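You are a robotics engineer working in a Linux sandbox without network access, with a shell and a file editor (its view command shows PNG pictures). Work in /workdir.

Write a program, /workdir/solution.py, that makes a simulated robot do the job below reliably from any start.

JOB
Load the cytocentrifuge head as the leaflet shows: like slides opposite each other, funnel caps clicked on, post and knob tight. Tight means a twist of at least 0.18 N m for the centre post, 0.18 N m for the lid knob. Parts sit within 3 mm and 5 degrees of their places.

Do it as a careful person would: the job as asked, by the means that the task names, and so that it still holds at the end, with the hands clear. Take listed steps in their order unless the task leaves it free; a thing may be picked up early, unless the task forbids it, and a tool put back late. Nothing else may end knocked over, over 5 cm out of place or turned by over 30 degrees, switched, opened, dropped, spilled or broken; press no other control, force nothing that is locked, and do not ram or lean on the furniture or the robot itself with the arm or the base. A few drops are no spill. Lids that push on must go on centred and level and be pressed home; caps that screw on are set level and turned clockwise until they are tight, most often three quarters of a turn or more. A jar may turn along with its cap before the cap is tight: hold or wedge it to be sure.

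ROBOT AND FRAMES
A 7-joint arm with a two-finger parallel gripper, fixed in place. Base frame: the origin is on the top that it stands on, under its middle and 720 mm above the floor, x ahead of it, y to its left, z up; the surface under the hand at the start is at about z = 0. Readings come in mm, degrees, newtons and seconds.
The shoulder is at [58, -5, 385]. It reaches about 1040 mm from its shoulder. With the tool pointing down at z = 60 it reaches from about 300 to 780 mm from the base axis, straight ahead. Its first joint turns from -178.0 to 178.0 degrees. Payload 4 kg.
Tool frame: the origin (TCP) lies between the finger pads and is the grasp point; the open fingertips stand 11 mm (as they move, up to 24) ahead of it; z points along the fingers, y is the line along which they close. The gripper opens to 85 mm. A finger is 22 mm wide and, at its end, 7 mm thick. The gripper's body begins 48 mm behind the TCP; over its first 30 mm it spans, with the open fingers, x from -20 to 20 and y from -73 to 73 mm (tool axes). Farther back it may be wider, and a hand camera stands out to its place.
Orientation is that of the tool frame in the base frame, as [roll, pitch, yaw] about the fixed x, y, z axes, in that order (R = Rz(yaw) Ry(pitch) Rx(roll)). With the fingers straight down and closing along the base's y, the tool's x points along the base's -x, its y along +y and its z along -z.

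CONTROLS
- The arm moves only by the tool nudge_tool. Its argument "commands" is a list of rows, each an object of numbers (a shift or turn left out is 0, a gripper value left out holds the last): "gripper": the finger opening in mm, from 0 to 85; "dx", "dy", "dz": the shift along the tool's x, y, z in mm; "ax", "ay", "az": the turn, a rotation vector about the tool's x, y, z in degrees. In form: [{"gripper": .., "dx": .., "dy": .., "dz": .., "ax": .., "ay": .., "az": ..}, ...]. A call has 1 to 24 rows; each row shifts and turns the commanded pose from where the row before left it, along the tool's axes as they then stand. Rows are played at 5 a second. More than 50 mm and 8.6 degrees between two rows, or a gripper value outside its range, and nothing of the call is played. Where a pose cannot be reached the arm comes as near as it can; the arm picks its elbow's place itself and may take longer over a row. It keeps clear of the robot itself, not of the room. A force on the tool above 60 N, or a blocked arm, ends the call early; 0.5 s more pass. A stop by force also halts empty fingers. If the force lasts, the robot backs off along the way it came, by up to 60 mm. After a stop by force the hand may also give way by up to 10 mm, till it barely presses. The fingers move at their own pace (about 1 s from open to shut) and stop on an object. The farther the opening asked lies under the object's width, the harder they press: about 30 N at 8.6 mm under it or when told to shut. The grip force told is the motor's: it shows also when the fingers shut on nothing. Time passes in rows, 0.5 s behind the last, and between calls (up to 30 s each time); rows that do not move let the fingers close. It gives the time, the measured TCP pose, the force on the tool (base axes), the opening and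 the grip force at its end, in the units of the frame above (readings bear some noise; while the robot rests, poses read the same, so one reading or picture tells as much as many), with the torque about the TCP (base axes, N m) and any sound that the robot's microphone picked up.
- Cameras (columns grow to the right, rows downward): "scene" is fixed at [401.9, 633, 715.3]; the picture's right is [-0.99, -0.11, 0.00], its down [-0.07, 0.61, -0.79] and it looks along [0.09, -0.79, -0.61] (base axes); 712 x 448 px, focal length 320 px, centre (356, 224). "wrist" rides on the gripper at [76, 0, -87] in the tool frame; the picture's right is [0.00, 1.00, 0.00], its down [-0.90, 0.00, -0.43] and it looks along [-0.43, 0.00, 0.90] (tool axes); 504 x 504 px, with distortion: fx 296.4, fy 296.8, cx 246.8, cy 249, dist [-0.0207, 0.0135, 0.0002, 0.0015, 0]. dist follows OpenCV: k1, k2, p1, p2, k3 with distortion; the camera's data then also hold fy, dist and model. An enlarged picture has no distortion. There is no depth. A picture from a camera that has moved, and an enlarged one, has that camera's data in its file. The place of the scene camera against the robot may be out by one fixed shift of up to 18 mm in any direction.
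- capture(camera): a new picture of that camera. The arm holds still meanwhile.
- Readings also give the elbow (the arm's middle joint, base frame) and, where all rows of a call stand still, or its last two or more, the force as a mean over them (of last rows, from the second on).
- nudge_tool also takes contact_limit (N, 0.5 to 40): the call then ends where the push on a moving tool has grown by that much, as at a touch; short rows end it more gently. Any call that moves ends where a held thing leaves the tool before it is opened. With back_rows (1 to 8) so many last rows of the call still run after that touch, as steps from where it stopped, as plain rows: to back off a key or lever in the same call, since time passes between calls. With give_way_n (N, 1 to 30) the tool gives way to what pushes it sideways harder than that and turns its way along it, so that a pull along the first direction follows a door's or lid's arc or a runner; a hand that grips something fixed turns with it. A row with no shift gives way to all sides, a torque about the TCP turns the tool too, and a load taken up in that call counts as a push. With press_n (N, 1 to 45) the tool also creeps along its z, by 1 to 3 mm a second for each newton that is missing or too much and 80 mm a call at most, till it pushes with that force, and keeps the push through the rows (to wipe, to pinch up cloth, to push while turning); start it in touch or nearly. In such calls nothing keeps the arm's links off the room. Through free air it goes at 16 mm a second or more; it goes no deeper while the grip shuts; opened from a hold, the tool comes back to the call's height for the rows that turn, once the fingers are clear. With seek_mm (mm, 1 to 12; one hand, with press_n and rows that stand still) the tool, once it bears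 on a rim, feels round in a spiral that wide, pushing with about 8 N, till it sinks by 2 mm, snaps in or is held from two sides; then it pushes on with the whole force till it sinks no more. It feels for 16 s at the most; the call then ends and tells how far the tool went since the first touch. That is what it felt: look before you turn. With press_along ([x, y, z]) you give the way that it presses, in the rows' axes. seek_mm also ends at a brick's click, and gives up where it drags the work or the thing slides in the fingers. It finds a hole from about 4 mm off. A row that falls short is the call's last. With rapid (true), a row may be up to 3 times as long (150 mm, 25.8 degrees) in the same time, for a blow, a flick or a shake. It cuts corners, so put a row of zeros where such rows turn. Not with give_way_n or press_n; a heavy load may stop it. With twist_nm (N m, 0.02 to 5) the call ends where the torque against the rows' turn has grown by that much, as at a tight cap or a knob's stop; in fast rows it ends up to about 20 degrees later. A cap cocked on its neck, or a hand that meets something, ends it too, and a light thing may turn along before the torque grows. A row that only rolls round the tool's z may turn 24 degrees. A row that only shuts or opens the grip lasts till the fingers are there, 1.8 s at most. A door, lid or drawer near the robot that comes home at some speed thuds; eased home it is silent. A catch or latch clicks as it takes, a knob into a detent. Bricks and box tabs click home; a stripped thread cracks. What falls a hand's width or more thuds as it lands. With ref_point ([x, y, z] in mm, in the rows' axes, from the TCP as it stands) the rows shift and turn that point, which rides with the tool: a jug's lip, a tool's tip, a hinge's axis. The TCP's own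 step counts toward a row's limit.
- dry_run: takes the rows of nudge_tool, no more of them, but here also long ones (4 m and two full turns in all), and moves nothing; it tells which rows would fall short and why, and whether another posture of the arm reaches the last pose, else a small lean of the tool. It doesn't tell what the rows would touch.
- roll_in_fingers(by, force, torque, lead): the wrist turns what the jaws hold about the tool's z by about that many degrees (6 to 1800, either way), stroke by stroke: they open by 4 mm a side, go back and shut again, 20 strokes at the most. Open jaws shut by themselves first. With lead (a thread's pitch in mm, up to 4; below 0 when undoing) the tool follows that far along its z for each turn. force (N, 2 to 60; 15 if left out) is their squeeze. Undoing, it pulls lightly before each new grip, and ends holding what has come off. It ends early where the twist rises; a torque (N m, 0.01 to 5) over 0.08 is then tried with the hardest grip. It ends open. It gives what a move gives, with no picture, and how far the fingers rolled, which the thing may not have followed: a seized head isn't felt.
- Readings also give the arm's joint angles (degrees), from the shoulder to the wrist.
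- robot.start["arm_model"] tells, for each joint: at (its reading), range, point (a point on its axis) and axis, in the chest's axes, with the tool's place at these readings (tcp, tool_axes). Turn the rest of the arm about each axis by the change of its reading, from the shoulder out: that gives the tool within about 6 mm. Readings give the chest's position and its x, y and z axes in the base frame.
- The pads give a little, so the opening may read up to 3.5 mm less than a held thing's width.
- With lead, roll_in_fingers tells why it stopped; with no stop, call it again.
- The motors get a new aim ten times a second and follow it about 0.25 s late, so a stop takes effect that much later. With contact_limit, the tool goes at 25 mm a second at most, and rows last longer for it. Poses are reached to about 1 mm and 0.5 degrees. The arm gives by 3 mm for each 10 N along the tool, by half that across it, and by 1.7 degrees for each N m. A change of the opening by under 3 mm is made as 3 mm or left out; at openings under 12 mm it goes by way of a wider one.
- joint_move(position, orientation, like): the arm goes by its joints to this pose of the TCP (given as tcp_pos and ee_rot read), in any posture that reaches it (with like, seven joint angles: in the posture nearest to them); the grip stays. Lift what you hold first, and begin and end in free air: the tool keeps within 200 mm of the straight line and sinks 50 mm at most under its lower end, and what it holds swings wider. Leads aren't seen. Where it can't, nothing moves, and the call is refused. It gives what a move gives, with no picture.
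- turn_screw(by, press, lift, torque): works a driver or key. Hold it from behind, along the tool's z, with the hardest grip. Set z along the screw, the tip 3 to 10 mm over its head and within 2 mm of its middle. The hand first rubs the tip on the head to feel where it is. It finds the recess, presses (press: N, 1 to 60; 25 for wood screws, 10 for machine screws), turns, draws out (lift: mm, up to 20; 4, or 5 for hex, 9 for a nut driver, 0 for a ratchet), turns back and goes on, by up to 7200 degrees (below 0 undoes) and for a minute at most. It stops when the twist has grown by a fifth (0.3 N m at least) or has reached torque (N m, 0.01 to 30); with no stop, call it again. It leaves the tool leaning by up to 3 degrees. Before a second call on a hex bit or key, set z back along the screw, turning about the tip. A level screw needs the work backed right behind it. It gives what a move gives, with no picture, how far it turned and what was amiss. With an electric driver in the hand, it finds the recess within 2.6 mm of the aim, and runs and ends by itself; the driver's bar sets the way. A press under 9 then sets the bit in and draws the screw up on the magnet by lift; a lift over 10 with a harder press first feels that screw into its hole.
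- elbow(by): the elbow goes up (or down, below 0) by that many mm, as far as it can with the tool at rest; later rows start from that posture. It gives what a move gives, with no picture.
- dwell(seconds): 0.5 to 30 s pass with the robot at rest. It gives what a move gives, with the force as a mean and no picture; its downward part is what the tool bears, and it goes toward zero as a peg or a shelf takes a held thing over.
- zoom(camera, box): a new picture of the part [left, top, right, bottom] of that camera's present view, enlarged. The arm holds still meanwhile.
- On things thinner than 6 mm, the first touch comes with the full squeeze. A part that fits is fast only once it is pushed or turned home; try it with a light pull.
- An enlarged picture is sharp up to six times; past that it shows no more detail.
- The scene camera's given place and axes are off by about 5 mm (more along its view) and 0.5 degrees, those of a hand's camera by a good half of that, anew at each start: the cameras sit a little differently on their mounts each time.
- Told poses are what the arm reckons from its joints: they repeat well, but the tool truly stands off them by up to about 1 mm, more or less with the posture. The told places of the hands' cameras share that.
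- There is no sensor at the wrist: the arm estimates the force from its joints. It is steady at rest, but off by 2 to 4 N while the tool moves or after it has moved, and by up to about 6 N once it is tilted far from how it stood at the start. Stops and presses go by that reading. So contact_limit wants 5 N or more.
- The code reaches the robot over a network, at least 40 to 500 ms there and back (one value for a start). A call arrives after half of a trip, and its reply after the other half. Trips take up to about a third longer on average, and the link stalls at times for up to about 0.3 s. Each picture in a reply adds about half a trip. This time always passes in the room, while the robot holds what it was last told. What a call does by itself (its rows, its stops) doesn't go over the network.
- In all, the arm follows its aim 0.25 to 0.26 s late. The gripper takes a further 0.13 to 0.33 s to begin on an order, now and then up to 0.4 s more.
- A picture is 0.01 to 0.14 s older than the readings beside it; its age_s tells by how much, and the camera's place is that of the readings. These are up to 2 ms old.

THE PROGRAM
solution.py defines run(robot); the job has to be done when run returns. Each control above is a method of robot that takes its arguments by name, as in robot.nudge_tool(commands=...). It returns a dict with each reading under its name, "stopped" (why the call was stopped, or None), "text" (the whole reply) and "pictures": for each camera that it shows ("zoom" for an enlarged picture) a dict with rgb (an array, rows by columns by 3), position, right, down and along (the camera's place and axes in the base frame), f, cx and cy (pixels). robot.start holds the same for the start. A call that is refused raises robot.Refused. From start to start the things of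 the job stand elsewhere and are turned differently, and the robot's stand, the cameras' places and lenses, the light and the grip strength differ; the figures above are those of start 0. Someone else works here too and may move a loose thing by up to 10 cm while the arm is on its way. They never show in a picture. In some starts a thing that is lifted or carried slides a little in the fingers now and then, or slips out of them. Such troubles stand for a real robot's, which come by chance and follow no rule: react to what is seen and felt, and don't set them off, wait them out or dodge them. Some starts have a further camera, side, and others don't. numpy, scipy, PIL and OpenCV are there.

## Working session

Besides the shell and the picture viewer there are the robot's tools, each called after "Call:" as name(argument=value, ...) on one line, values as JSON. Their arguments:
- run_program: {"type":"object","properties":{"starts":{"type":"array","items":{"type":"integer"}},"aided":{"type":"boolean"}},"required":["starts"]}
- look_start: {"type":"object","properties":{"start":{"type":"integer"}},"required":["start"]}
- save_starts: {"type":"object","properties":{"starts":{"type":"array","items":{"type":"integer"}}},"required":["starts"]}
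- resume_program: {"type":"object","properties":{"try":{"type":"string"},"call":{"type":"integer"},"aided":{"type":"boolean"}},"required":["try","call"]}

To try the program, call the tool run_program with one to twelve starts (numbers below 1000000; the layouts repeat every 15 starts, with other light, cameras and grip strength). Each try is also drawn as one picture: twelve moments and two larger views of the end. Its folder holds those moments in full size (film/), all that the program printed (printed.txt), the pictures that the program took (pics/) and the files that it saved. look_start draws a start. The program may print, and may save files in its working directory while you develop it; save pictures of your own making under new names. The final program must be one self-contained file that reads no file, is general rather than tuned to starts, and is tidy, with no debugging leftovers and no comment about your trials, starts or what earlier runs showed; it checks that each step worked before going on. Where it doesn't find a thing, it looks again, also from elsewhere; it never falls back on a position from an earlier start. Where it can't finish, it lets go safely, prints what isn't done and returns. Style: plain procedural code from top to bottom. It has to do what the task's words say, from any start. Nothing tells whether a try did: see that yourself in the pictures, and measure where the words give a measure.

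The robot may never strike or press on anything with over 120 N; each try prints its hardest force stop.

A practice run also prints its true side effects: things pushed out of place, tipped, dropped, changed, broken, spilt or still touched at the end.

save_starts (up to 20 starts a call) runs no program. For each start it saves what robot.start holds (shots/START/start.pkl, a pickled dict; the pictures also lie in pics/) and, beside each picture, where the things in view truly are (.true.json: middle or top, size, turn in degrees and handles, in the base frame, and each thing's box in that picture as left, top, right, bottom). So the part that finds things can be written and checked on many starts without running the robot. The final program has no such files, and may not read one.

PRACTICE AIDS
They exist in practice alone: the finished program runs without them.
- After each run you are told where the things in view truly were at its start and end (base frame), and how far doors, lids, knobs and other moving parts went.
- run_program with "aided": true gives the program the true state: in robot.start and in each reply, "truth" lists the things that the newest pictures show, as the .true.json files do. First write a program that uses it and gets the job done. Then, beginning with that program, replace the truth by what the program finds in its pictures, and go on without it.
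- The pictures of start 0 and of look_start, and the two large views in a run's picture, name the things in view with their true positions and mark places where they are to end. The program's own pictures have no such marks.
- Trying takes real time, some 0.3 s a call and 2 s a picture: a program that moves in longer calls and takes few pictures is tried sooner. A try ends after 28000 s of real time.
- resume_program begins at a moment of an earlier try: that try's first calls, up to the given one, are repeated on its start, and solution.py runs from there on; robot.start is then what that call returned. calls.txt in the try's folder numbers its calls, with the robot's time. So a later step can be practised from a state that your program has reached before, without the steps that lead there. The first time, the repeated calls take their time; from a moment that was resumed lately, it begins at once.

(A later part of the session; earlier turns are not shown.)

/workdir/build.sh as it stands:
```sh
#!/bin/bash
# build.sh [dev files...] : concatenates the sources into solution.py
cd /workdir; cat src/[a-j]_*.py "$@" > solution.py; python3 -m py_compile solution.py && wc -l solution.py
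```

Call:
run_program(starts=[61,62,63,64,66,69], aided=true)

```text
start 61: the program ran to its end; ended at 1070 s after 309 calls; force stops 0; side effects: none; picture: runs/046_start61/film.png
truly, at the start (base frame, mm): rotor bowl middle [556.0, -9.0, 26.0], turned 140.0 degrees; carrier plate middle [357.0, 124.0, 16.0], turned 136.0 degrees; slide clip middle [532.0, 218.0, 33.0], turned 136.0 degrees; cell slide middle [489.0, 174.0, 42.0], turned 136.0 degrees; sample funnel middle [934.0, -197.0, 37.0], turned 132.0 degrees; slide clip middle [482.0, 267.0, 33.0], turned 136.0 degrees; cell slide middle [389.0, 271.0, 42.0], turned 136.0 degrees; sample funnel middle [887.0, -145.0, 37.0], turned 132.0 degrees; slide clip middle [432.0, 316.0, 33.0], turned 136.0 degrees; cell slide middle [439.0, 223.0, 42.0], turned 136.0 degrees; sample funnel middle [840.0, -94.0, 37.0], turned 132.0 degrees; slide clip middle [382.0, 365.0, 33.0], turned 136.0 degrees; cell slide middle [339.0, 320.0, 42.0], turned 136.0 degrees; sample funnel middle [793.0, -42.0, 37.0], turned 132.0 degrees; rotor lid middle [754.0, -273.0, 52.0], turned 132.0 degrees; funnel cap middle [724.0, -91.0, 10.0], turned 132.0 degrees
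truly, at the end (base frame, mm): rotor bowl middle [556.0, -9.0, 26.0], turned 140.0 degrees; carrier plate middle [421.0, -66.0, 37.0], turned 143.0 degrees; slide clip middle [532.0, 218.0, 33.0], turned 136.0 degrees; cell slide middle [489.0, 174.0, 42.0], turned 136.0 degrees; sample funnel middle [934.0, -197.0, 37.0], turned 132.0 degrees; slide clip middle [482.0, 267.0, 33.0], turned 136.0 degrees; cell slide middle [389.0, 271.0, 42.0], turned 136.0 degrees; sample funnel middle [887.0, -145.0, 37.0], turned 132.0 degrees; slide clip middle [432.0, 316.0, 33.0], turned 136.0 degrees; cell slide middle [439.0, 223.0, 42.0], turned 136.0 degrees; sample funnel middle [840.0, -94.0, 37.0], turned 132.0 degrees; slide clip middle [382.0, 365.0, 33.0], turned 136.0 degrees; cell slide middle [339.0, 320.0, 42.0], turned 136.0 degrees; sample funnel middle [793.0, -42.0, 37.0], turned 132.0 degrees; rotor lid middle [754.0, -273.0, 52.0], turned 132.0 degrees; funnel cap middle [724.0, -91.0, 10.0], turned 132.0 degrees
the plate has slipped out of the fingers
Traceback (most recent call last):
  File "solution.py", line 1975, in dev_run
    try: _run(robot); _print('real %.0f s'%(time.time()-DEV.t0))
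         ~~~~^^^^^^^
  File "solution.py", line 1861, in run
    step()
    ~~~~^^
  File "solution.py", line 1962, in g
    def g(): f(); snap(n)
             ~^^
  File "solution.py", line 1814, in fit_plate
    install("plate", [(world.bowl, pose((0, 0, 12)))])
    ~~~~~~~^^^^^^^^^^^^^^^^^^^^^^^^^^^^^^^^^^^^^^^^^^^
  File "solution.py", line 1731, in install
    stand_up(thing)
    ~~~~~~~~^^^^^^^
  File "solution.py", line 1659, in stand_up
    find_fallen(thing)
    ~~~~~~~~~~~^^^^^^^
  File "solution.py", line 1485, in find_fallen
    if any(lies_at(thing, frame) for frame in likely_poses(thing, patch)):
                                              ~~~~~~~~~~~~^^^^^^^^^^^^^^
  File "solution.py", line 2003, in likely_poses
    if DROP.count>16: raise RuntimeError('enough')
                      ^^^^^^^^^^^^^^^^^^^^^^^^^^^^
RuntimeError: enough

start 62: the program ran to its end; ended at 2266 s after 719 calls; force stops 0; side effects: none; picture: runs/046_start62/film.png
truly, at the start (base frame, mm): rotor bowl middle [523.0, -42.0, 26.0], turned 135.0 degrees; carrier plate middle [312.0, 87.0, 16.0], turned 131.0 degrees; slide clip middle [495.0, 166.0, 33.0], turned 131.0 degrees; cell slide middle [448.0, 125.0, 42.0], turned 131.0 degrees; sample funnel middle [901.0, -230.0, 37.0], turned 132.0 degrees; slide clip middle [449.0, 219.0, 33.0], turned 131.0 degrees; cell slide middle [356.0, 231.0, 42.0], turned 131.0 degrees; sample funnel middle [854.0, -178.0, 37.0], turned 132.0 degrees; slide clip middle [403.0, 272.0, 33.0], turned 131.0 degrees; cell slide middle [402.0, 178.0, 42.0], turned 131.0 degrees; sample funnel middle [808.0, -126.0, 37.0], turned 132.0 degrees; slide clip middle [357.0, 325.0, 33.0], turned 131.0 degrees;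 cell slide middle [311.0, 284.0, 42.0], turned 131.0 degrees; sample funnel middle [761.0, -74.0, 37.0], turned 132.0 degrees; rotor lid middle [721.0, -305.0, 52.0], turned 132.0 degrees; funnel cap middle [691.0, -123.0, 10.0], turned 132.0 degrees
truly, at the end (base frame, mm): rotor bowl middle [523.0, -42.0, 26.0], turned 135.0 degrees; carrier plate middle [524.0, -42.0, 24.0], turned 135.0 degrees; slide clip middle [474.0, 7.0, 47.0], turned 45.0 degrees; cell slide middle [471.0, -95.0, 62.0], turned 135.0 degrees; sample funnel middle [486.0, -4.0, 57.0], turned 45.0 degrees; slide clip middle [474.0, -92.0, 47.0], turned 135.0 degrees; cell slide middle [472.0, 10.0, 62.0], turned 45.0 degrees; sample funnel middle [563.0, -5.0, 57.0], turned -45.0 degrees; slide clip middle [574.0, -92.0, 47.0], turned -135.0 degrees; cell slide middle [577.0, 10.0, 62.0], turned -45.0 degrees; sample funnel middle [562.0, -81.0, 57.0], turned -135.0 degrees; slide clip middle [574.0, 7.0, 47.0], turned -45.0 degrees; cell slide middle [577.0, -95.0, 62.0], turned -135.0 degrees; sample funnel middle [486.0, -81.0, 57.0], turned 135.0 degrees; rotor lid middle [523.0, -43.0, 80.0], turned 167.0 degrees; funnel cap middle [490.0, -8.0, 87.0], turned 95.0 degrees
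the plate has slipped out of the fingers
the funnel has slipped out of the fingers
it found no way there; nothing moved
the fingers did not close on the cap
the cap has slipped out of the fingers
the lid has slipped out of the fingers
the head is loaded
real 3579 s

start 63: the program did not end by itself; ended at 192 s after 73 calls; force stops 0; side effects: none; picture: runs/046_start63/film.png
truly, at the start (base frame, mm): rotor bowl middle [581.0, 14.0, 26.0], turned 136.0 degrees; carrier plate middle [353.0, 131.0, 16.0], turned 131.0 degrees; slide clip middle [535.0, 212.0, 33.0], turned 131.0 degrees; cell slide middle [488.0, 171.0, 42.0], turned 131.0 degrees; sample funnel middle [937.0, -159.0, 37.0], turned 137.0 degrees; slide clip middle [489.0, 264.0, 33.0], turned 131.0 degrees; cell slide middle [396.0, 276.0, 42.0], turned 131.0 degrees; sample funnel middle [886.0, -112.0, 37.0], turned 137.0 degrees; slide clip middle [442.0, 317.0, 33.0], turned 131.0 degrees; cell slide middle [442.0, 223.0, 42.0], turned 131.0 degrees; sample funnel middle [834.0, -65.0, 37.0], turned 137.0 degrees; slide clip middle [396.0, 369.0, 33.0], turned 131.0 degrees; cell slide middle [349.0, 328.0, 42.0], turned 131.0 degrees; sample funnel middle [783.0, -17.0, 37.0], turned 137.0 degrees; rotor lid middle [765.0, -251.0, 52.0], turned 137.0 degrees; funnel cap middle [718.0, -73.0, 10.0], turned 137.0 degrees
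truly, at the end (base frame, mm): rotor bowl middle [581.0, 14.0, 26.0], turned 136.0 degrees; carrier plate middle [526.0, -17.0, 57.0], turned 132.0 degrees; slide clip middle [535.0, 212.0, 33.0], turned 131.0 degrees; cell slide middle [488.0, 171.0, 42.0], turned 131.0 degrees; sample funnel middle [937.0, -159.0, 37.0], turned 137.0 degrees; slide clip middle [489.0, 264.0, 33.0], turned 131.0 degrees; cell slide middle [396.0, 276.0, 42.0], turned 131.0 degrees; sample funnel middle [886.0, -112.0, 37.0], turned 137.0 degrees; slide clip middle [442.0, 317.0, 33.0], turned 131.0 degrees; cell slide middle [442.0, 223.0, 42.0], turned 131.0 degrees; sample funnel middle [834.0, -65.0, 37.0], turned 137.0 degrees; slide clip middle [396.0, 369.0, 33.0], turned 131.0 degrees; cell slide middle [349.0, 328.0, 42.0], turned 131.0 degrees; sample funnel middle [783.0, -17.0, 37.0], turned 137.0 degrees; rotor lid middle [765.0, -251.0, 52.0], turned 137.0 degrees; funnel cap middle [718.0, -73.0, 10.0], turned 137.0 degrees
the plate has slipped out of the fingers

start 64: the program did not end by itself; ended at 160 s after 70 calls; force stops 0; side effects: none; picture: runs/046_start64/film.png
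truly, at the start (base frame, mm): rotor bowl middle [450.0, -27.0, 26.0], turned 40.0 degrees; carrier plate middle [580.0, 177.0, 16.0], turned 45.0 degrees; slide clip middle [672.0, 0.0, 33.0], turned 45.0 degrees; cell slide middle [628.0, 44.0, 42.0], turned 45.0 degrees; sample funnel middle [288.0, -411.0, 37.0], turned 44.0 degrees; slide clip middle [721.0, 49.0, 33.0], turned 45.0 degrees; cell slide middle [727.0, 143.0, 42.0], turned 45.0 degrees; sample funnel middle [338.0, -362.0, 37.0], turned 44.0 degrees; slide clip middle [771.0, 99.0, 33.0], turned 45.0 degrees; cell slide middle [677.0, 93.0, 42.0], turned 45.0 degrees; sample funnel middle [388.0, -313.0, 37.0], turned 44.0 degrees; slide clip middle [820.0, 148.0, 33.0], turned 45.0 degrees; cell slide middle [776.0, 192.0, 42.0], turned 45.0 degrees; sample funnel middle [438.0, -264.0, 37.0], turned 44.0 degrees; rotor lid middle [205.0, -234.0, 52.0], turned 44.0 degrees; funnel cap middle [386.0, -197.0, 10.0], turned 44.0 degrees
truly, at the end (base frame, mm): rotor bowl middle [450.0, -27.0, 26.0], turned 40.0 degrees; carrier plate middle [337.0, -27.0, 48.0], turned 46.0 degrees; slide clip middle [672.0, 0.0, 33.0], turned 45.0 degrees; cell slide middle [628.0, 44.0, 42.0], turned 45.0 degrees; sample funnel middle [288.0, -411.0, 37.0], turned 44.0 degrees; slide clip middle [721.0, 49.0, 33.0], turned 45.0 degrees; cell slide middle [727.0, 143.0, 42.0], turned 45.0 degrees; sample funnel middle [338.0, -362.0, 37.0], turned 44.0 degrees; slide clip middle [771.0, 99.0, 33.0], turned 45.0 degrees; cell slide middle [677.0, 93.0, 42.0], turned 45.0 degrees; sample funnel middle [388.0, -313.0, 37.0], turned 44.0 degrees; slide clip middle [820.0, 148.0, 33.0], turned 45.0 degrees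; cell slide middle [776.0, 192.0, 42.0], turned 45.0 degrees; sample funnel middle [438.0, -264.0, 37.0], turned 44.0 degrees; rotor lid middle [205.0, -234.0, 52.0], turned 44.0 degrees; funnel cap middle [386.0, -197.0, 10.0], turned 44.0 degrees
the plate has slipped out of the fingers

start 66: the program ran to its end; ended at 1775 s after 587 calls; force stops 0; side effects: none; picture: runs/046_start66/film.png
truly, at the start (base frame, mm): rotor bowl middle [501.0, -57.0, 26.0], turned 135.0 degrees; carrier plate middle [282.0, 56.0, 16.0], turned 133.0 degrees; slide clip middle [462.0, 142.0, 33.0], turned 133.0 degrees; cell slide middle [416.0, 99.0, 42.0], turned 133.0 degrees; sample funnel middle [879.0, -302.0, 37.0], turned 128.0 degrees; slide clip middle [414.0, 193.0, 33.0], turned 133.0 degrees; cell slide middle [321.0, 202.0, 42.0], turned 133.0 degrees; sample funnel middle [836.0, -247.0, 37.0], turned 128.0 degrees; slide clip middle [366.0, 244.0, 33.0], turned 133.0 degrees; cell slide middle [369.0, 151.0, 42.0], turned 133.0 degrees; sample funnel middle [792.0, -192.0, 37.0], turned 128.0 degrees; slide clip middle [319.0, 295.0, 33.0], turned 133.0 degrees; cell slide middle [273.0, 253.0, 42.0], turned 133.0 degrees; sample funnel middle [749.0, -137.0, 37.0], turned 128.0 degrees; rotor lid middle [694.0, -365.0, 52.0], turned 128.0 degrees; funnel cap middle [676.0, -182.0, 10.0], turned 128.0 degrees
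truly, at the end (base frame, mm): rotor bowl middle [565.0, -1.0, 26.0], turned 138.0 degrees; carrier plate middle [565.0, -1.0, 24.0], turned 138.0 degrees; slide clip middle [513.0, 47.0, 47.0], turned 48.0 degrees; cell slide middle [516.0, -56.0, 62.0], turned 138.0 degrees; sample funnel middle [525.0, 36.0, 57.0], turned 48.0 degrees; slide clip middle [518.0, -53.0, 47.0], turned 138.0 degrees; cell slide middle [511.0, 49.0, 62.0], turned 48.0 degrees; sample funnel middle [602.0, 39.0, 57.0], turned -42.0 degrees; slide clip middle [617.0, -48.0, 47.0], turned -132.0 degrees; cell slide middle [615.0, 53.0, 62.0], turned -42.0 degrees; sample funnel middle [606.0, -37.0, 57.0], turned -132.0 degrees; slide clip middle [613.0, 51.0, 47.0], turned -42.0 degrees; cell slide middle [620.0, -50.0, 62.0], turned -132.0 degrees; sample funnel middle [529.0, -42.0, 57.0], turned 138.0 degrees; rotor lid middle [694.0, -365.0, 52.0], turned 128.0 degrees; funnel cap middle [529.0, 32.0, 87.0], turned 100.0 degrees
the plate has slipped out of the fingers
the funnel has slipped out of the fingers
it found no way there; nothing moved
the cap has slipped out of the fingers
the fallen cap cannot be stood up
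not done: caps, lid, knob
real 3049 s

start 69: the program ran to its end; ended at 1124 s after 267 calls; force stops 0; side effects: none; picture: runs/046_start69/film.png
truly, at the start (base frame, mm): rotor bowl middle [500.0, -72.0, 26.0], turned 138.0 degrees; carrier plate middle [298.0, 55.0, 16.0], turned 137.0 degrees; slide clip middle [471.0, 154.0, 33.0], turned 137.0 degrees; cell slide middle [429.0, 108.0, 42.0], turned 137.0 degrees; sample funnel middle [865.0, -255.0, 37.0], turned 137.0 degrees; slide clip middle [419.0, 201.0, 33.0], turned 137.0 degrees; cell slide middle [326.0, 203.0, 42.0], turned 137.0 degrees; sample funnel middle [814.0, -208.0, 37.0], turned 137.0 degrees; slide clip middle [368.0, 248.0, 33.0], turned 137.0 degrees; cell slide middle [377.0, 155.0, 42.0], turned 137.0 degrees; sample funnel middle [762.0, -160.0, 37.0], turned 137.0 degrees; slide clip middle [316.0, 296.0, 33.0], turned 137.0 degrees; cell slide middle [274.0, 250.0, 42.0], turned 137.0 degrees; sample funnel middle [711.0, -113.0, 37.0], turned 137.0 degrees; rotor lid middle [693.0, -347.0, 52.0], turned 137.0 degrees; funnel cap middle [647.0, -168.0, 10.0], turned 137.0 degrees
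truly, at the end (base frame, mm): rotor bowl middle [500.0, -72.0, 26.0], turned 138.0 degrees; carrier plate middle [339.0, -31.0, 37.0], turned 142.0 degrees; slide clip middle [471.0, 154.0, 33.0], turned 137.0 degrees; cell slide middle [429.0, 108.0, 42.0], turned 137.0 degrees; sample funnel middle [865.0, -255.0, 37.0], turned 137.0 degrees; slide clip middle [419.0, 201.0, 33.0], turned 137.0 degrees; cell slide middle [326.0, 203.0, 42.0], turned 137.0 degrees; sample funnel middle [814.0, -208.0, 37.0], turned 137.0 degrees; slide clip middle [368.0, 248.0, 33.0], turned 137.0 degrees; cell slide middle [377.0, 155.0, 42.0], turned 137.0 degrees; sample funnel middle [762.0, -160.0, 37.0], turned 137.0 degrees; slide clip middle [316.0, 296.0, 33.0], turned 137.0 degrees; cell slide middle [274.0, 250.0, 42.0], turned 137.0 degrees; sample funnel middle [711.0, -113.0, 37.0], turned 137.0 degrees; rotor lid middle [693.0, -347.0, 52.0], turned 137.0 degrees; funnel cap middle [647.0, -168.0, 10.0], turned 137.0 degrees
the plate has slipped out of the fingers
Traceback (most recent call last):
  File "solution.py", line 1975, in dev_run
    try: _run(robot); _print('real %.0f s'%(time.time()-DEV.t0))
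         ~~~~^^^^^^^
  File "solution.py", line 1861, in run
    step()
    ~~~~^^
  File "solution.py", line 1962, in g
    def g(): f(); snap(n)
             ~^^
  File "solution.py", line 1814, in fit_plate
    install("plate", [(world.bowl, pose((0, 0, 12)))])
    ~~~~~~~^^^^^^^^^^^^^^^^^^^^^^^^^^^^^^^^^^^^^^^^^^^
  File "solution.py", line 1731, in install
    stand_up(thing)
    ~~~~~~~~^^^^^^^
  File "solution.py", line 1659, in stand_up
    find_fallen(thing)
    ~~~~~~~~~~~^^^^^^^
  File "solution.py", line 1485, in find_fallen
    if any(lies_at(thing, frame) for frame in likely_poses(thing, patch)):
                                              ~~~~~~~~~~~~^^^^^^^^^^^^^^
  File "solution.py", line 2003, in likely_poses
    if DROP.count>16: raise RuntimeError('enough')
                      ^^^^^^^^^^^^^^^^^^^^^^^^^^^^
RuntimeError: enough
```

```bash
cd /workdir && ./build.sh; for s in 63 64; do tail -3 runs/046_start$s/log.txt | cut -c1-150; tail -2 runs/046_start$s/calls.txt; cat runs/046_start$s/printed.txt | tail -3; done; for s in 61 69 62 66; do echo == $s; grep "PATCH\|LIES\|REGRASP" runs/046_start$s/log.txt | head -5 | cut -c1-210; grep "FIT" runs/046_start$s/log.txt | awk '$4=="lying_fit" && $5=="plate"{print $3; exit}'; done; grep "PATCH\|LIES\|REGRASP" runs/046_start66/log.txt | tail -4 | cut -c1-200; free -g | head -2
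```

```text
1870 solution.py
69 nudge_tool 16  t183/181 [537.5 -28.2 340.4] F [ 2.  -1.1 -3.7] Tz 0.02 op 0.0 25.4 J [-18  28 -22  84  11  70  82] 
71 nudge_tool 24  t190/186 [538.3   5.1 340.5] F [ 0.  -0.8 -3.7] Tz -0.12 op 0.0 25.7 J [ 13  27  19  85  -9  70 -84] 
72 nudge_tool 3  t191/187 [538.3   4.8 340.7] F [ 0.  -0.8 -3.9] Tz -0.12 op 0.0 26.0 J [ 13  27  19  85  -9  70 -84] 
72 191.2 s nudge_tool
73 191.8 s zoom
the plate has slipped out of the fingers
66 nudge_tool 16  t152/164 [323.5 -64.6 340.2] F [-1.3  1.5 -0.2] Tz -0.17 op 0.0 26.2 J [ -8   0   7 120   0  60  94] 
68 nudge_tool 24  t158/168 [330.  -31.9 340.2] F [-0.9 -1.7  0.4] Tz -0.08 op 0.0 26.6 J [ -5   0   2 120   0  60 -94] 
69 nudge_tool 3  t160/169 [330.  -32.  340.3] F [-0.9 -1.8  0.4] Tz -0.08 op 0.0 26.3 J [ -5   0   2 120   0  60 -94] 
69 159.6 s nudge_tool
70 159.8 s zoom
the plate has slipped out of the fingers
== 61
116 PATCH [439. -52.] [421. -66.  37.] tilt17 up[0.19 0.23 0.95] low0.6 [491. -35.  80.] tilt89 up[-0.72  0.7   0.02] low-6.2 [389. -17.  81.] tilt97 up[-0.86  0.49 -0.13] low-1.8
123 LIES 109 plate [421. -66.  37.] False  0.26
130 LIES 128 plate [491. -35.  80.] False  0.25
137 LIES 164 plate [389. -17.  81.] False  0.31
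144 PATCH [349. 104.] [394.  21.  76.] tilt97 up[-0.58  0.8  -0.13] low-7.9 [342.  26.  78.] tilt89 up[ 1.   -0.01  0.01] low-7.7 [338.  -1.  84.] tilt83 up[0.73 0.67 0.12] low-2.8
40
== 69
67 PATCH [359. -63.] [394. -71.  79.] tilt97 up[ 0.    0.99 -0.12] low-4.1 [421. -74.  81.] tilt90 up[0.71 0.71 0.  ] low-4.6 [261. -50.  77.] tilt101 up[ 0.62  0.76 -0.2 ] low-4.6
74 LIES 70 plate [394. -71.  79.] False  0.25
81 LIES 84 plate [421. -74.  81.] False  0.25
88 LIES 110 plate [261. -50.  77.] False  0.20
95 PATCH [179. -63.] [254. -63.  80.] tilt103 up[-0.71 -0.67 -0.23] low-2.0 [232. -44.  80.] tilt91 up[-0.01 -1.   -0.01] low-4.7 [281. -30.  78.] tilt90 up[-0.69  0.72 -0.01] low-7.6
17
== 62
87 PATCH [ 414. -104.] [ 412. -112.   41.] tilt20 up[0.04 0.35 0.94] low0.0 [ 413. -193.   83.] tilt93 up[-0.73 -0.68 -0.06] low-2.7 [ 384. -147.   84.] tilt88 up[ 0.01 -1.    0.03] low-1.0
94 LIES 105 plate [ 412. -112.   41.] True [ 412. -111.   41.] tilt20 up[-0.35  0.04  0.94] low0.1 0.82
94 REGRASP plate w 47.4 op 56.4 flaw -7 lean 6/15 -> [312.  87.  19.] tilt0 up[0. 0. 1.] low7.0
110 LIES 144 plate [312.  87.  16.] True [312.  87.  16.] tilt0 up[-0.  0.  1.] low3.5 0.78
314 PATCH [ 800. -125.] [ 828. -103.   21.] tilt81 up[-0.95  0.25  0.16] low5.7 [817. -64.  15.] tilt91 up[ 1.   -0.07 -0.03] low0.1 [808. -87.  30.] tilt153 up[-0.45 -0.05 -0.89] low-3.7
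36
== 66
74 PATCH [395. -22.] [378. -10.  35.] tilt13 up[-0.18 -0.12  0.98] low4.5 [419.  31.  78.] tilt98 up[-0.96  0.24 -0.14] low-6.4 [395. -92.  80.] tilt86 up[-0.67 -0.74  0.07] low-6.0
81 LIES 95 plate [378. -10.  35.] True [378. -10.  35.] tilt13 up[0.18 0.12 0.98] low4.2 0.89
81 REGRASP plate w 47.4 op 56.4 flaw -7 lean 21/30 -> [282.  56.  19.] tilt0 up[0. 0. 1.] low7.0
98 LIES 131 plate [283.  56.  16.] True [283.  57.  16.] tilt0 up[-0. -0.  1.] low3.9 0.91
353 PATCH [ 864. -281.] [ 844. -222.   20.] tilt82 up[-0.49  0.86  0.14] low6.9 [ 768. -331.   64.] tilt173 up[-0.09  0.08 -0.99] low29.4 [ 836. -371.   19.] tilt95 up[-0.9   0.42 -0.09] low3.1
20
539 PATCH [ 593. -109.] [585. -48.  20.] tilt5 up[ 0.02 -0.09  1.  ] low13.4 [588. -65.  88.] tilt92 up[ 0.    1.   -0.03] low74.1
546 LIES 530 cap [585. -48.  20.] True [584. -48.  24.] tilt179 up[-0.01 -0.   -1.  ] low18.2 0.64
578 PATCH [584. -48.] [584. -48.  29.] tilt9 up[0.04 0.14 0.99] low20.8 [590. -56.  70.] tilt85 up[0.   1.   0.09] low56.4
585 LIES 585 cap [584. -48.  29.] True [584. -48.  24.] tilt180 up[ 0. -0. -1.] low18.6 0.60
               total        used        free      shared  buff/cache   available
Mem:               3           0           2           0           1           3
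```

```bash
cd /workdir && ls && wc -l src/*.py && cat src/h_fallen.py
```

```text
__pycache__
build.sh
dev.py
devv.py
draft_right.py
e1.py
edit.py
exp1.py
exp11.py
exp12.py
exp13.py
exp2.py
exp3.py
exp4.py
exp5.py
exp6.py
exp7.py
exp8.py
fs.py
fs2.py
knobviews.pkl
lib0.py
lint.py
lying1.pkl
lying2.pkl
mont.py
o1.txt
o2.txt
old_dev_motion.py
pfit.py
pics
runs
shots
solution.py
solution_041.py
src
src_v1
src_v2
src_v3
src_v4
src_v5
src_v6
src_v7
src_v8
src_v9
start0
t1.py
t10.py
t11.py
t12.py
t13.py
t14.py
t15.py
t16.py
t16b.py
t17.py
t18.py
t19.py
t2.py
t20.py
t21.py
t22.py
t23.py
t24.py
t25.py
t26.py
t27.py
t28.py
t29.py
t3.py
t30.py
t31.py
t32.py
t33.py
t34.py
t35.py
t36.py
t37.py
t38.py
t39.py
t4.py
t40.py
t41.py
t42.py
t43.py
t44.py
t45.py
t46.py
t47.py
t48.py
t49.py
t5.py
t50.py
t51.py
t52.py
t6.py
t67.py
t68.py
t69.py
t7.py
t70.py
t8.py
t9.py
tail.txt
tools.py
v
x1.py
x2.py
   81 src/a_head.py
  134 src/b_shapes.py
  207 src/c_vision.py
  236 src/d_motion.py
  177 src/e_finding.py
  106 src/f_planning.py
  357 src/g_handling.py
  381 src/h_fallen.py
  173 src/i_job.py
   18 src/j_run.py
 1870 total


# ---------------------------------------------------------------- finding a part that has fallen

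LIES_THERE = 0.61


def fallen_things():
    return [thing for thing in world.things if thing.fallen]


def home_of(name):
    for thing in world.things:
        if thing.kind.name == name:
            return thing.home
    raise Trouble(f"the {name} is not to be found")


def backdrop_pose():
    """The room behind the row of trays, beside the robot. The leaflet stands there, and the hand keeps out."""
    plate, lid = home_of("plate"), home_of("lid")
    row = upright((plate + lid)[:3, 3] * (0.5, 0.5, 0), bearing((lid - plate)[:3, 3]))
    row = row @ upright((0, 0, 0), 180 * ((inverse(row) @ home_of("slide"))[1, 3] > 0))
    along = apply(inverse(row), SHOULDER)[0]
    return row @ pose((along - math.copysign(570, along), 0, 0))


def scenery():
    """The backdrop and the holders on the trays: shapes and their poses."""
    return [(BACKDROP, backdrop_pose())] + [(t.kind.holder, t.home) for t in world.things
                                            if t.kind.holder and apart(t.home, home_of("plate")) > 60]


def middle_of(of_kind):
    return (of_kind.points.min(0) + of_kind.points.max(0)) / 2


def attitude(yaw, tilt, spin):
    return turn([0, 0, yaw]) @ turn([tilt, 0, 0]) @ turn([0, 0, spin])


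def attitudes(of_kind, tilts):
    for tilt in tilts:
        lies = tilt % 180 > 0
        for spin in range(0, 360, 45) if of_kind.period and lies else (0,):
            for yaw in range(0, 360, 15) if of_kind.period or lies else (0,):
                yield attitude(yaw, tilt, spin)


def strange_edges(of_kind, view, place):
    """A view of a place with only the sharp edges near the kind's colour that no known, like thing explains."""
    scale = view.focal / np.linalg.norm(view.camera[:3, 3] - place)
    smooth = cv2.GaussianBlur(view.image, (0, 0), 1.0)
    sharp = cv2.Canny(smooth, 0.12 * np.median(smooth), 0.24 * np.median(smooth), L2gradient=True)
    for thing in world.things:
        if not thing.fallen and (not of_kind.hues or thing.kind.name in (of_kind.name, "slide")):
            pieces = project(view, apply(thing.frame, outline(thing.kind.model, thing.frame, view)))
            cv2.polylines(sharp, pieces.round().astype(np.int32), False, 0, round(2 + 2 * scale))
    if of_kind.hues:
        coloured = sum(hue_mask(smooth, hue) for hue in of_kind.hues).astype(np.float32)
        sharp *= cv2.blur(coloured, (9, 9)) > 0.15
    blur = 2 * scale
    field = 2.5 * blur * cv2.GaussianBlur(edge_field(view, 0) * np.float32(sharp[..., None] > 0), (0, 0), blur)
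    strength = np.linalg.norm(field, axis=-1)
    near = cv2.blur(strength.clip(0, 1), (int(of_kind.radius * 3 * scale),) * 2)
    return SimpleNamespace(**{**vars(view), "fields": {0: field / np.maximum(1, strength)[..., None]}},
                           scale=scale, near=near)


def lying_guesses(of_kind, views, spots, tilts):
    """For each attitude, the pose with its middle on one of the spots that the views bear out best; the best first."""
    views = [strange_edges(of_kind, view, spots.mean(0)) for view in views]
    for view in views:
        columns, rows = project(view, spots).round().astype(int).clip(0, len(view.near) - 1).T
        spots = spots[view.near[rows, columns] > 0.06]
    guesses = []
    for rot in attitudes(of_kind, tilts) if len(spots) else ():
        places, rots = spots - rot @ middle_of(of_kind), np.broadcast_to(rot, (len(spots), 3, 3))
        outlines = [outline(of_kind.model, pose(places.mean(0), rot), view, 9 * view.scale, 2) for view in views]
        score = sum(agreement(view, pieces, rots, places, 0) for view, pieces in zip(views, outlines))
        score = score - 1000 * (places[:, 2] + (of_kind.points @ rot[2]).min() < -6)
        guesses.append((score.max() / (25 + sum(map(len, outlines))), pose(places[score.argmax()], rot)))
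    return [frame for _, frame in sorted(guesses, key=lambda guess: -guess[0])]


def spots_around(place, radius, heights):
    steps = np.arange(-radius, radius + 1, 3.5)
    return np.array([(x, y, z) for x in steps for y in steps for z in heights if math.hypot(x, y) <= radius]) + place


def resting_spots(of_kind, place, radius):
    """Where the middle of a fallen part may be: on the bench before the backdrop, or on top of a known thing."""
    spots = spots_around(place * (1, 1, 0), radius, range(10, 150, 10))
    planes = moved_solids(BACKDROP.solids, backdrop_pose())[0]
    spots = spots[(spots @ planes[:, :3].T + planes[:, 3]).max(1) > -10]
    top = np.full(len(spots), TRAY_TOP)
    for thing in (thing for thing in world.things if not thing.fallen):
        beside = np.linalg.norm(spots[:, :2] - thing.frame[:2, 3], axis=1) < thing.kind.radius + 15
        top = np.maximum(top, beside * (thing.frame[2, 3] + thing.kind.height))
    return spots[spots[:, 2] < top + max(of_kind.height / 2, of_kind.radius)]


def close_views(thing, place):
    """Views of a place from three sides, from as near as the room allows."""
    obstacles, the_hand = obstacles_near(pose(place), thing, scenery()), hand_at(85)
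    radius, views = thing.kind.radius / 2 + thing.kind.height / 2 + 12, []
    for side in (0, -100, 100):
        for distance in (260, 320, 380, 440):
            tool = camera_over(place, azimuth(pose(place)) + side, distance, 22)
            if all(clearance(tool @ upright((0, 0, 0), a), the_hand, obstacles) > 12 for a in range(0, 360, 90)):
                break
        head_for(tool, opening=85)
        views.append(look(shape(rings=[(0, 0, 0, radius)]), pose(place), 0))
    return views


def lying_fit(thing, guess, views, span):
    """Fits a thing near a guess: the pose and the share of edges seen.

    That share is none if the pose lies sunk in the bench, or just where another of the kind is known to be.
    The lid's seal looks like the bowl's rim, so its grip has to show as well."""
    k, before, thing.frame = thing.kind, thing.frame, guess
    frame, share = measure(thing, views, span, pivot=middle_of(k))
    thing.frame = before
    if k.name == "lid":
        share = (share + share_seen(LID_GRIP, frame, views)) / 2
    sunk = apply(frame, k.points)[:, 2].min() < -max(3, span[2])
    taken = any(np.linalg.norm(apply(frame, middle_of(k)) - apply(other.frame, middle_of(k))) < 10
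                for other in world.things if other.kind is k and other is not thing)
    return frame, 0 if sunk or taken else share


def best_fits(thing, guesses, views, span):
    """The poses that fit fairly well near some guesses, the best first."""
    fits = [lying_fit(thing, guess, views, span) for guess in guesses]
    return [frame for frame, share in sorted(fits, key=lambda result: -result[1]) if share > 0.4]


def lying_rating(thing, frame, views):
    """How well some views, which may disagree by a millimetre, bear out a pose.

    The two ends of a part can look much alike, so it counts for a pose if the part was left that way."""
    pieces = np.array([len(outline(thing.kind.model, frame, view)) for view in views])
    shares = [lying_fit(thing, frame, [view], (1, 1, 1, 0, 0, 0))[1] for view in views]
    as_left = frame[:3, 2] @ thing.frame[:3, 2] > 0.9 and np.linalg.norm((frame - thing.frame)[:3, 3]) < 6
    return shares @ pieces / (pieces.sum() + 12) + 0.06 * as_left


def lies_at(thing, guess):
    """Looks closely whether a thing lies about where a guess has it, in any attitude; if so, it gets its pose."""
    k, place = thing.kind, apply(guess, middle_of(thing.kind))
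    views = close_views(thing, place)
    guesses = lying_guesses(k, views, spots_around(place, 14, range(-16, 17, 4)), range(0, 181, 45))
    rough = best_fits(thing, [guess] + guesses[:12], views, (5, 5, 5, 20, 20, 25))[:4]
    rough += [changed(frame, (0, 0, 0, *axis), middle_of(k)) for frame in rough[:1] for axis in 180 * np.eye(3)]
    rated = [(lying_rating(thing, frame, views), frame) for frame in best_fits(thing, rough, views, (2, 2, 2, 6, 6, 8))]
    rating, thing.frame = max(rated + [(LIES_THERE, thing.frame)], key=lambda result: result[0])
    return rating > LIES_THERE


def thinned(of_kind, frames, most):
    """Of the poses that have their middles at about one place, keeps only the first few."""
    places = np.array([apply(frame, middle_of(of_kind)) * (1, 1, 0.5) for frame in frames])
    return [frame for n, frame in enumerate(frames) if sum(np.linalg.norm(places[:n] - places[n], axis=1) < 20) < most]


def likely_poses(thing, patch):
    """The few poses on a patch of the bench that wide views bear out best for a fallen thing.

    A broad part may also rest aslant on other things."""
    k, views = thing.kind, sum(views_around(patch), [])
    tilts = (0, 12, 24, 90, 180) if k.radius > 50 else (0, 90, 180)
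    guesses = thinned(k, lying_guesses(k, views, resting_spots(k, patch[:3, 3], 110), tilts), 3)
    return thinned(k, best_fits(thing, guesses[:40], views, (5, 5, 8, 20, 20, 25)), 1)[:3]


def find_fallen(thing):
    """Searches the bench around the known things for one of them, patch by patch outward from where it was last."""
    k, backdrop = thing.kind, moved_solids(BACKDROP.solids, backdrop_pose())
    last = pose(apply(thing.frame, middle_of(k)) * (1, 1, 0))
    patches = [shifted(last, 180 * (i * heading(0) + j * heading(60))) for i in range(-5, 6) for j in range(-5, 6)]
    for patch in sorted(patches, key=lambda patch: apart(patch, last)):
        if apart(patch, last) > 1 and (patch[0, 3] < NEAREST or distance_to(patch[None, :3, 3] + 100 * UP, backdrop) < 0
                                       or min(apart(patch, other.home) for other in world.things) > 250
                                       or not could_stand(patch, ())):
            continue
        if any(lies_at(thing, frame) for frame in likely_poses(thing, patch)):
            return
    raise Trouble(f"the fallen {k.name} is not to be found")


# ---------------------------------------------------------------- standing a fallen part up again
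# The hand can lean about 45 degrees either way, so one grasp turns a part by a right angle. Where that
# is not enough, the part is laid down in between on the tray, where the plate stood.

def ways_to_lie(of_kind):
    """The attitudes (tilt, spin) in which a part can be laid down, each with those that it may then settle in."""
    if of_kind.name == "funnel":
        return ([((90, 100 * side), [(81, 62 * side), (89, 81 * side)]) for side in (-1, 1)]
                + [((90, 152 * side), [(90, 180)]) for side in (-1, 1)])
    return [((90, spin), [(90, spin)]) for spin in range(0, 360, 90 if of_kind.period else 180)]


def jaw_lines(of_kind):
    """Where the jaws can meet a part: a point on it, the turn that brings y onto their line, and the width."""
    if of_kind.name == "funnel":
        return ([((x, CUP_Y, 40), turn([90, 0, 0]), 51.5) for x in (-4, 4)] + [((0, -14, 50), np.eye(3), 32)]
                + [((0, CUP_Y, 63), turn([0, 0, flat]), 21) for flat in (22.5, 67.5, 112.5, 157.5)])
    if of_kind.name == "clip":
        return [((0, 0, 29), turn([0, 0, 90]), 34), ((0, 0, 29), np.eye(3), 16)]
    heights = (3, 8) if of_kind.name == "cap" else (of_kind.tip + 5,)
    return [((0, 0, height), turn([0, 0, 90]), of_kind.width) for height in heights]


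def pinches(of_kind):
    """The sure ways to hold a part from any side, each with the tool's pose in the part's frame."""
    found = []
    for point, jaws, width in jaw_lines(of_kind):
        for spin, aside, depth in itertools.product(range(0, 360, 15), (-5, 0, 5), (3, 6, 9)):
            tool = pose(point, jaws @ turn([0, spin, 0])) @ pose((aside, 0, depth - fingertip(width)))
            if clearance(tool, hand_at(width + RELEASE), of_kind) > 1.2:
                found += [SimpleNamespace(tool=tool @ upright((0, 0, 0), flip), width=width, opening=width + RELEASE,
                                          flaw=abs(aside) - 2 * depth) for flip in (0, 180)]
    return found


def firmness(between, tip):
    """How well jaws hold what lies between them (points in the tool's axes); under 0 if they would not.

    They should meet it broadly, face to face, and behind the fingertips."""
    low, high = between[:, 1].min(), between[:, 1].max()
    a, b = between[between[:, 1] < low + 0.8][:, ::2], between[between[:, 1] > high - 0.8][:, ::2]
    askew = np.linalg.norm(np.maximum(a.min(0) - b.max(0), b.min(0) - a.max(0)).clip(0))
    depth = tip - max(a[:, 1].min(), b[:, 1].min())
    if not 11 < high - low < 70 or askew > 0.35 * (high - low) or depth < 2:
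        return -1
    return 30 - askew + min(depth, 8) + sum(min(np.linalg.norm(np.ptp(c, axis=0)), 12) for c in (a, b))


def makeshift_pinches(thing):
    """Any ways to hold a thing from above as it lies. They will do for lifting it out of a tight place."""
    points, found = apply(thing.frame, points_of(thing.kind.model, 2)), []
    along = yaw_of(thing.frame) if abs(thing.frame[2, 2]) > 0.7 else bearing(thing.frame[:3, 2])
    for yaw, lean, rock in itertools.product(range(0, 360, 15), range(-60, 61, 10), range(-30, 31, 15)):
        rot = hand(along + yaw, lean) @ turn([rock, 0, 0])
        local = points @ rot
        low, high = local.min(0), local.max(0)
        for x, tip in itertools.product(np.linspace(low[0], high[0], 9), low[2] + np.arange(4, 30, 3)):
            between = local[(np.abs(local[:, 0] - x) < 11) & (local[:, 2] < tip)]
            firm = firmness(between, tip) if len(between) else -1
            if firm > 0:
                width = round(np.ptp(between[:, 1]))
                tool = pose(rot @ (x, between[:, 1].min() + width / 2, tip - fingertip(width)), rot)
                found.append(SimpleNamespace(tool=inverse(thing.frame) @ tool, width=width, opening=width + 6,
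                                             flaw=abs(x - local[:, 0].mean()) / 2 + width / 8 - firm))
    return found


def usable(all_pinches, thing, frame):
    """What counts against each pinch that the hand can take on a thing at a pose, by the pinch's number.

    thing.shunned holds the poses of the tool that have failed on it."""
    obstacles = obstacles_near(frame, thing, scenery())
    floor = min(apply(frame, thing.kind.points)[:, 2].min(), TRAY_TOP)
    costs = {}
    for number, pinch in enumerate(all_pinches):
        tool, the_hand = frame @ pinch.tool, hand_at(pinch.opening)
        way = (tool, backed_off(tool, 30), shifted(tool, 35 * UP))
        failures = sum(tool[:3, 2] @ other[:3, 2] > 0.95 and apart(tool, other) < 30 for other in thing.shunned)
        if tool[2, 2] > -0.45 or failures > 1 or not all(map(in_reach, way)):
            continue
        if (apply(tool, the_hand.points)[:, 2] - np.clip(-the_hand.points[:, 2] / 6, 1.5, 8)).min() > floor:
            room = clearance(tool, the_hand, obstacles)
            if room > 0.5 and all(clearance(backed_off(tool, back), the_hand, obstacles) > 0.5 for back in (25, 55)):
                cramped = max(0, 360 - np.linalg.norm(shoulder_to_wrist(tool)[:2]))
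                costs[number] = (pinch.flaw + 40 * tool[2, 2] - 5 * min(room, 3) + 12 * failures + cramped / 10
                                 + roll_of(tool) / 20 + 30 * (roll_of(tool) > 140))
    return costs


def over_tray(thing, rot, gap):
    """The pose of a thing in some attitude with a gap under it, over a free spot of the tray."""
    k, home = thing.kind, home_of("lid" if thing.kind.name == "lid" else "plate")
    spot = max([home] + [shifted(home, 62 * heading(side)) for side in range(0, 360, 60)],
               key=lambda spot: min(60, *(apart(spot, other.frame) for other in world.things if other is not thing)))
    place = spot[:3, 3] - rot @ middle_of(k)
    return pose((*place[:2], TRAY_TOP + gap - (k.points @ rot[2]).min()), rot)


def standing_places(thing):
    """Where a thing will stand when it is let go. A cap drops onto its rim even from a slant."""
    k = thing.kind
    if k.name in ("funnel", "slide"):
        others = [other for other in things_of(k.name, False) if other is not thing]
        return [other.home for other in world.things if other.kind is k and not overlaps(other.home, others)]
    tilts = (-30, 0, 30) if k.name == "cap" else (0,)
    return [over_tray(thing, attitude(yaw, tilt, 0), 3) for yaw in range(0, 360, 30) for tilt in tilts]


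def cheapest_step(all_pinches, starts, goals):
    """The best (pose, pinch, goal) for poses and goals that come with their usable pinches, or None."""
    steps = [(costs[n] + others[n] + np.linalg.norm(rotvec(inverse(frame) @ goal)) / 12, frame, all_pinches[n], goal)
             for frame, costs in starts for goal, others in goals for n in costs.keys() & others.keys()]
    return min(steps, key=lambda step: step[0])[1:] if steps else None


def righting_step(thing):
    """The first step on the shortest way to stand a thing up with sure pinches, or None."""
    k, all_pinches, rests = thing.kind, pinches(thing.kind), []
    starts = [thing.frame @ upright((0, 0, 0), spin) for spin in range(0, 360, k.period or 15)]
    starts = [(frame, usable(all_pinches, thing, frame)) for frame in starts]
    goals = [(frame, usable(all_pinches, thing, frame)) for frame in standing_places(thing)]
    for _ in range(4):
        step = cheapest_step(all_pinches, starts, goals)
        if step:
            return step
        for yaw, (laid, settled) in () if rests else itertools.product(range(0, 360, 30), ways_to_lie(k)):
            frame = over_tray(thing, attitude(yaw, *laid), 3)
            takings = [usable(all_pinches, thing, over_tray(thing, attitude(yaw, *rest), 0)) for rest in settled]
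            rests.append((frame, usable(all_pinches, thing, frame), takings))
        wanted = set().union(*(costs for _, costs in goals))
        goals = [(frame, laying) for frame, laying, takings in rests if all(wanted & set(taking) for taking in takings)]
    return None


def freeing_step(thing):
    """A step that brings a thing to the free spot on the tray as it lies, or None."""
    all_pinches = makeshift_pinches(thing)
    costs = usable(all_pinches, thing, thing.frame)
    best = [all_pinches[n] for n in sorted(costs, key=costs.get)[:300]]
    best = [pinch for pinch in best if clearance(pinch.tool, hand_at(pinch.width + 3), thing.kind) > 0.5][:40]
    goals = [over_tray(thing, turn([0, 0, yaw]) @ thing.frame[:3, :3], 3) for yaw in range(15, 360, 30)]
    return cheapest_step(best, [(thing.frame, usable(best, thing, thing.frame))],
                         [(goal, usable(best, thing, goal)) for goal in goals])


def regrasp(thing, frame, pinch, goal):
    """Picks a thing up with a pinch and puts it down at a goal, by sight into a holder and else by touch."""
    thing.frame, tool = frame, frame @ pinch.tool
    travel(look_pose(thing, tool), opening=pinch.opening)
    grip(thing, tool, pinch.width)
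    if move(shifted(arm.aim, 35 * UP), step=7):
        let_go()
        raise Trouble(f"the {thing.kind.name} sticks where it lies")
    if any(goal is other.home for other in world.things):
        set_down(goal)
    else:
        lay_down(goal)


def stands_free(thing):
    return thing.frame[2, 2] > 0.997 and thing.frame[2, 3] < TRAY_TOP + 2 and any(grasps(thing))


def stand_up(thing):
    """Finds a fallen part and turns it from grasp to grasp until it stands on the bench again.

    If there is no room for that, it is left lying until others of its kind are out of the way."""
    thing.shunned, grasps_left = [], 24
    can_wait = not all(other.fallen for other in things_of(thing.kind.name, False))
    find_fallen(thing)
    while not stands_free(thing):
        lies_free = apart(thing.frame, over_tray(thing, thing.frame[:3, :3], 0)) < 25
        step = righting_step(thing) or (None if can_wait and lies_free else freeing_step(thing))
        if can_wait and not step:
            return
        if not step or not grasps_left:
            raise Trouble(f"the fallen {thing.kind.name} cannot be stood up")
        frame, pinch, goal = step
        try:
            regrasp(thing, frame, pinch, goal)
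        except Trouble as trouble:
            print(trouble)
            thing.shunned.append((frame if arm.part is None else goal) @ pinch.tool)
            if arm.part is not None:
                lay_down(frame)
        if not lies_at(thing, thing.frame):
            find_fallen(thing)
        grasps_left -= 1
    foot = TRAY_TOP * (thing.frame[2, 3] > TRAY_TOP / 2)
    thing.frame, thing.fallen = upright((*thing.frame[:2, 3], foot), yaw_of(thing.frame)), False
```

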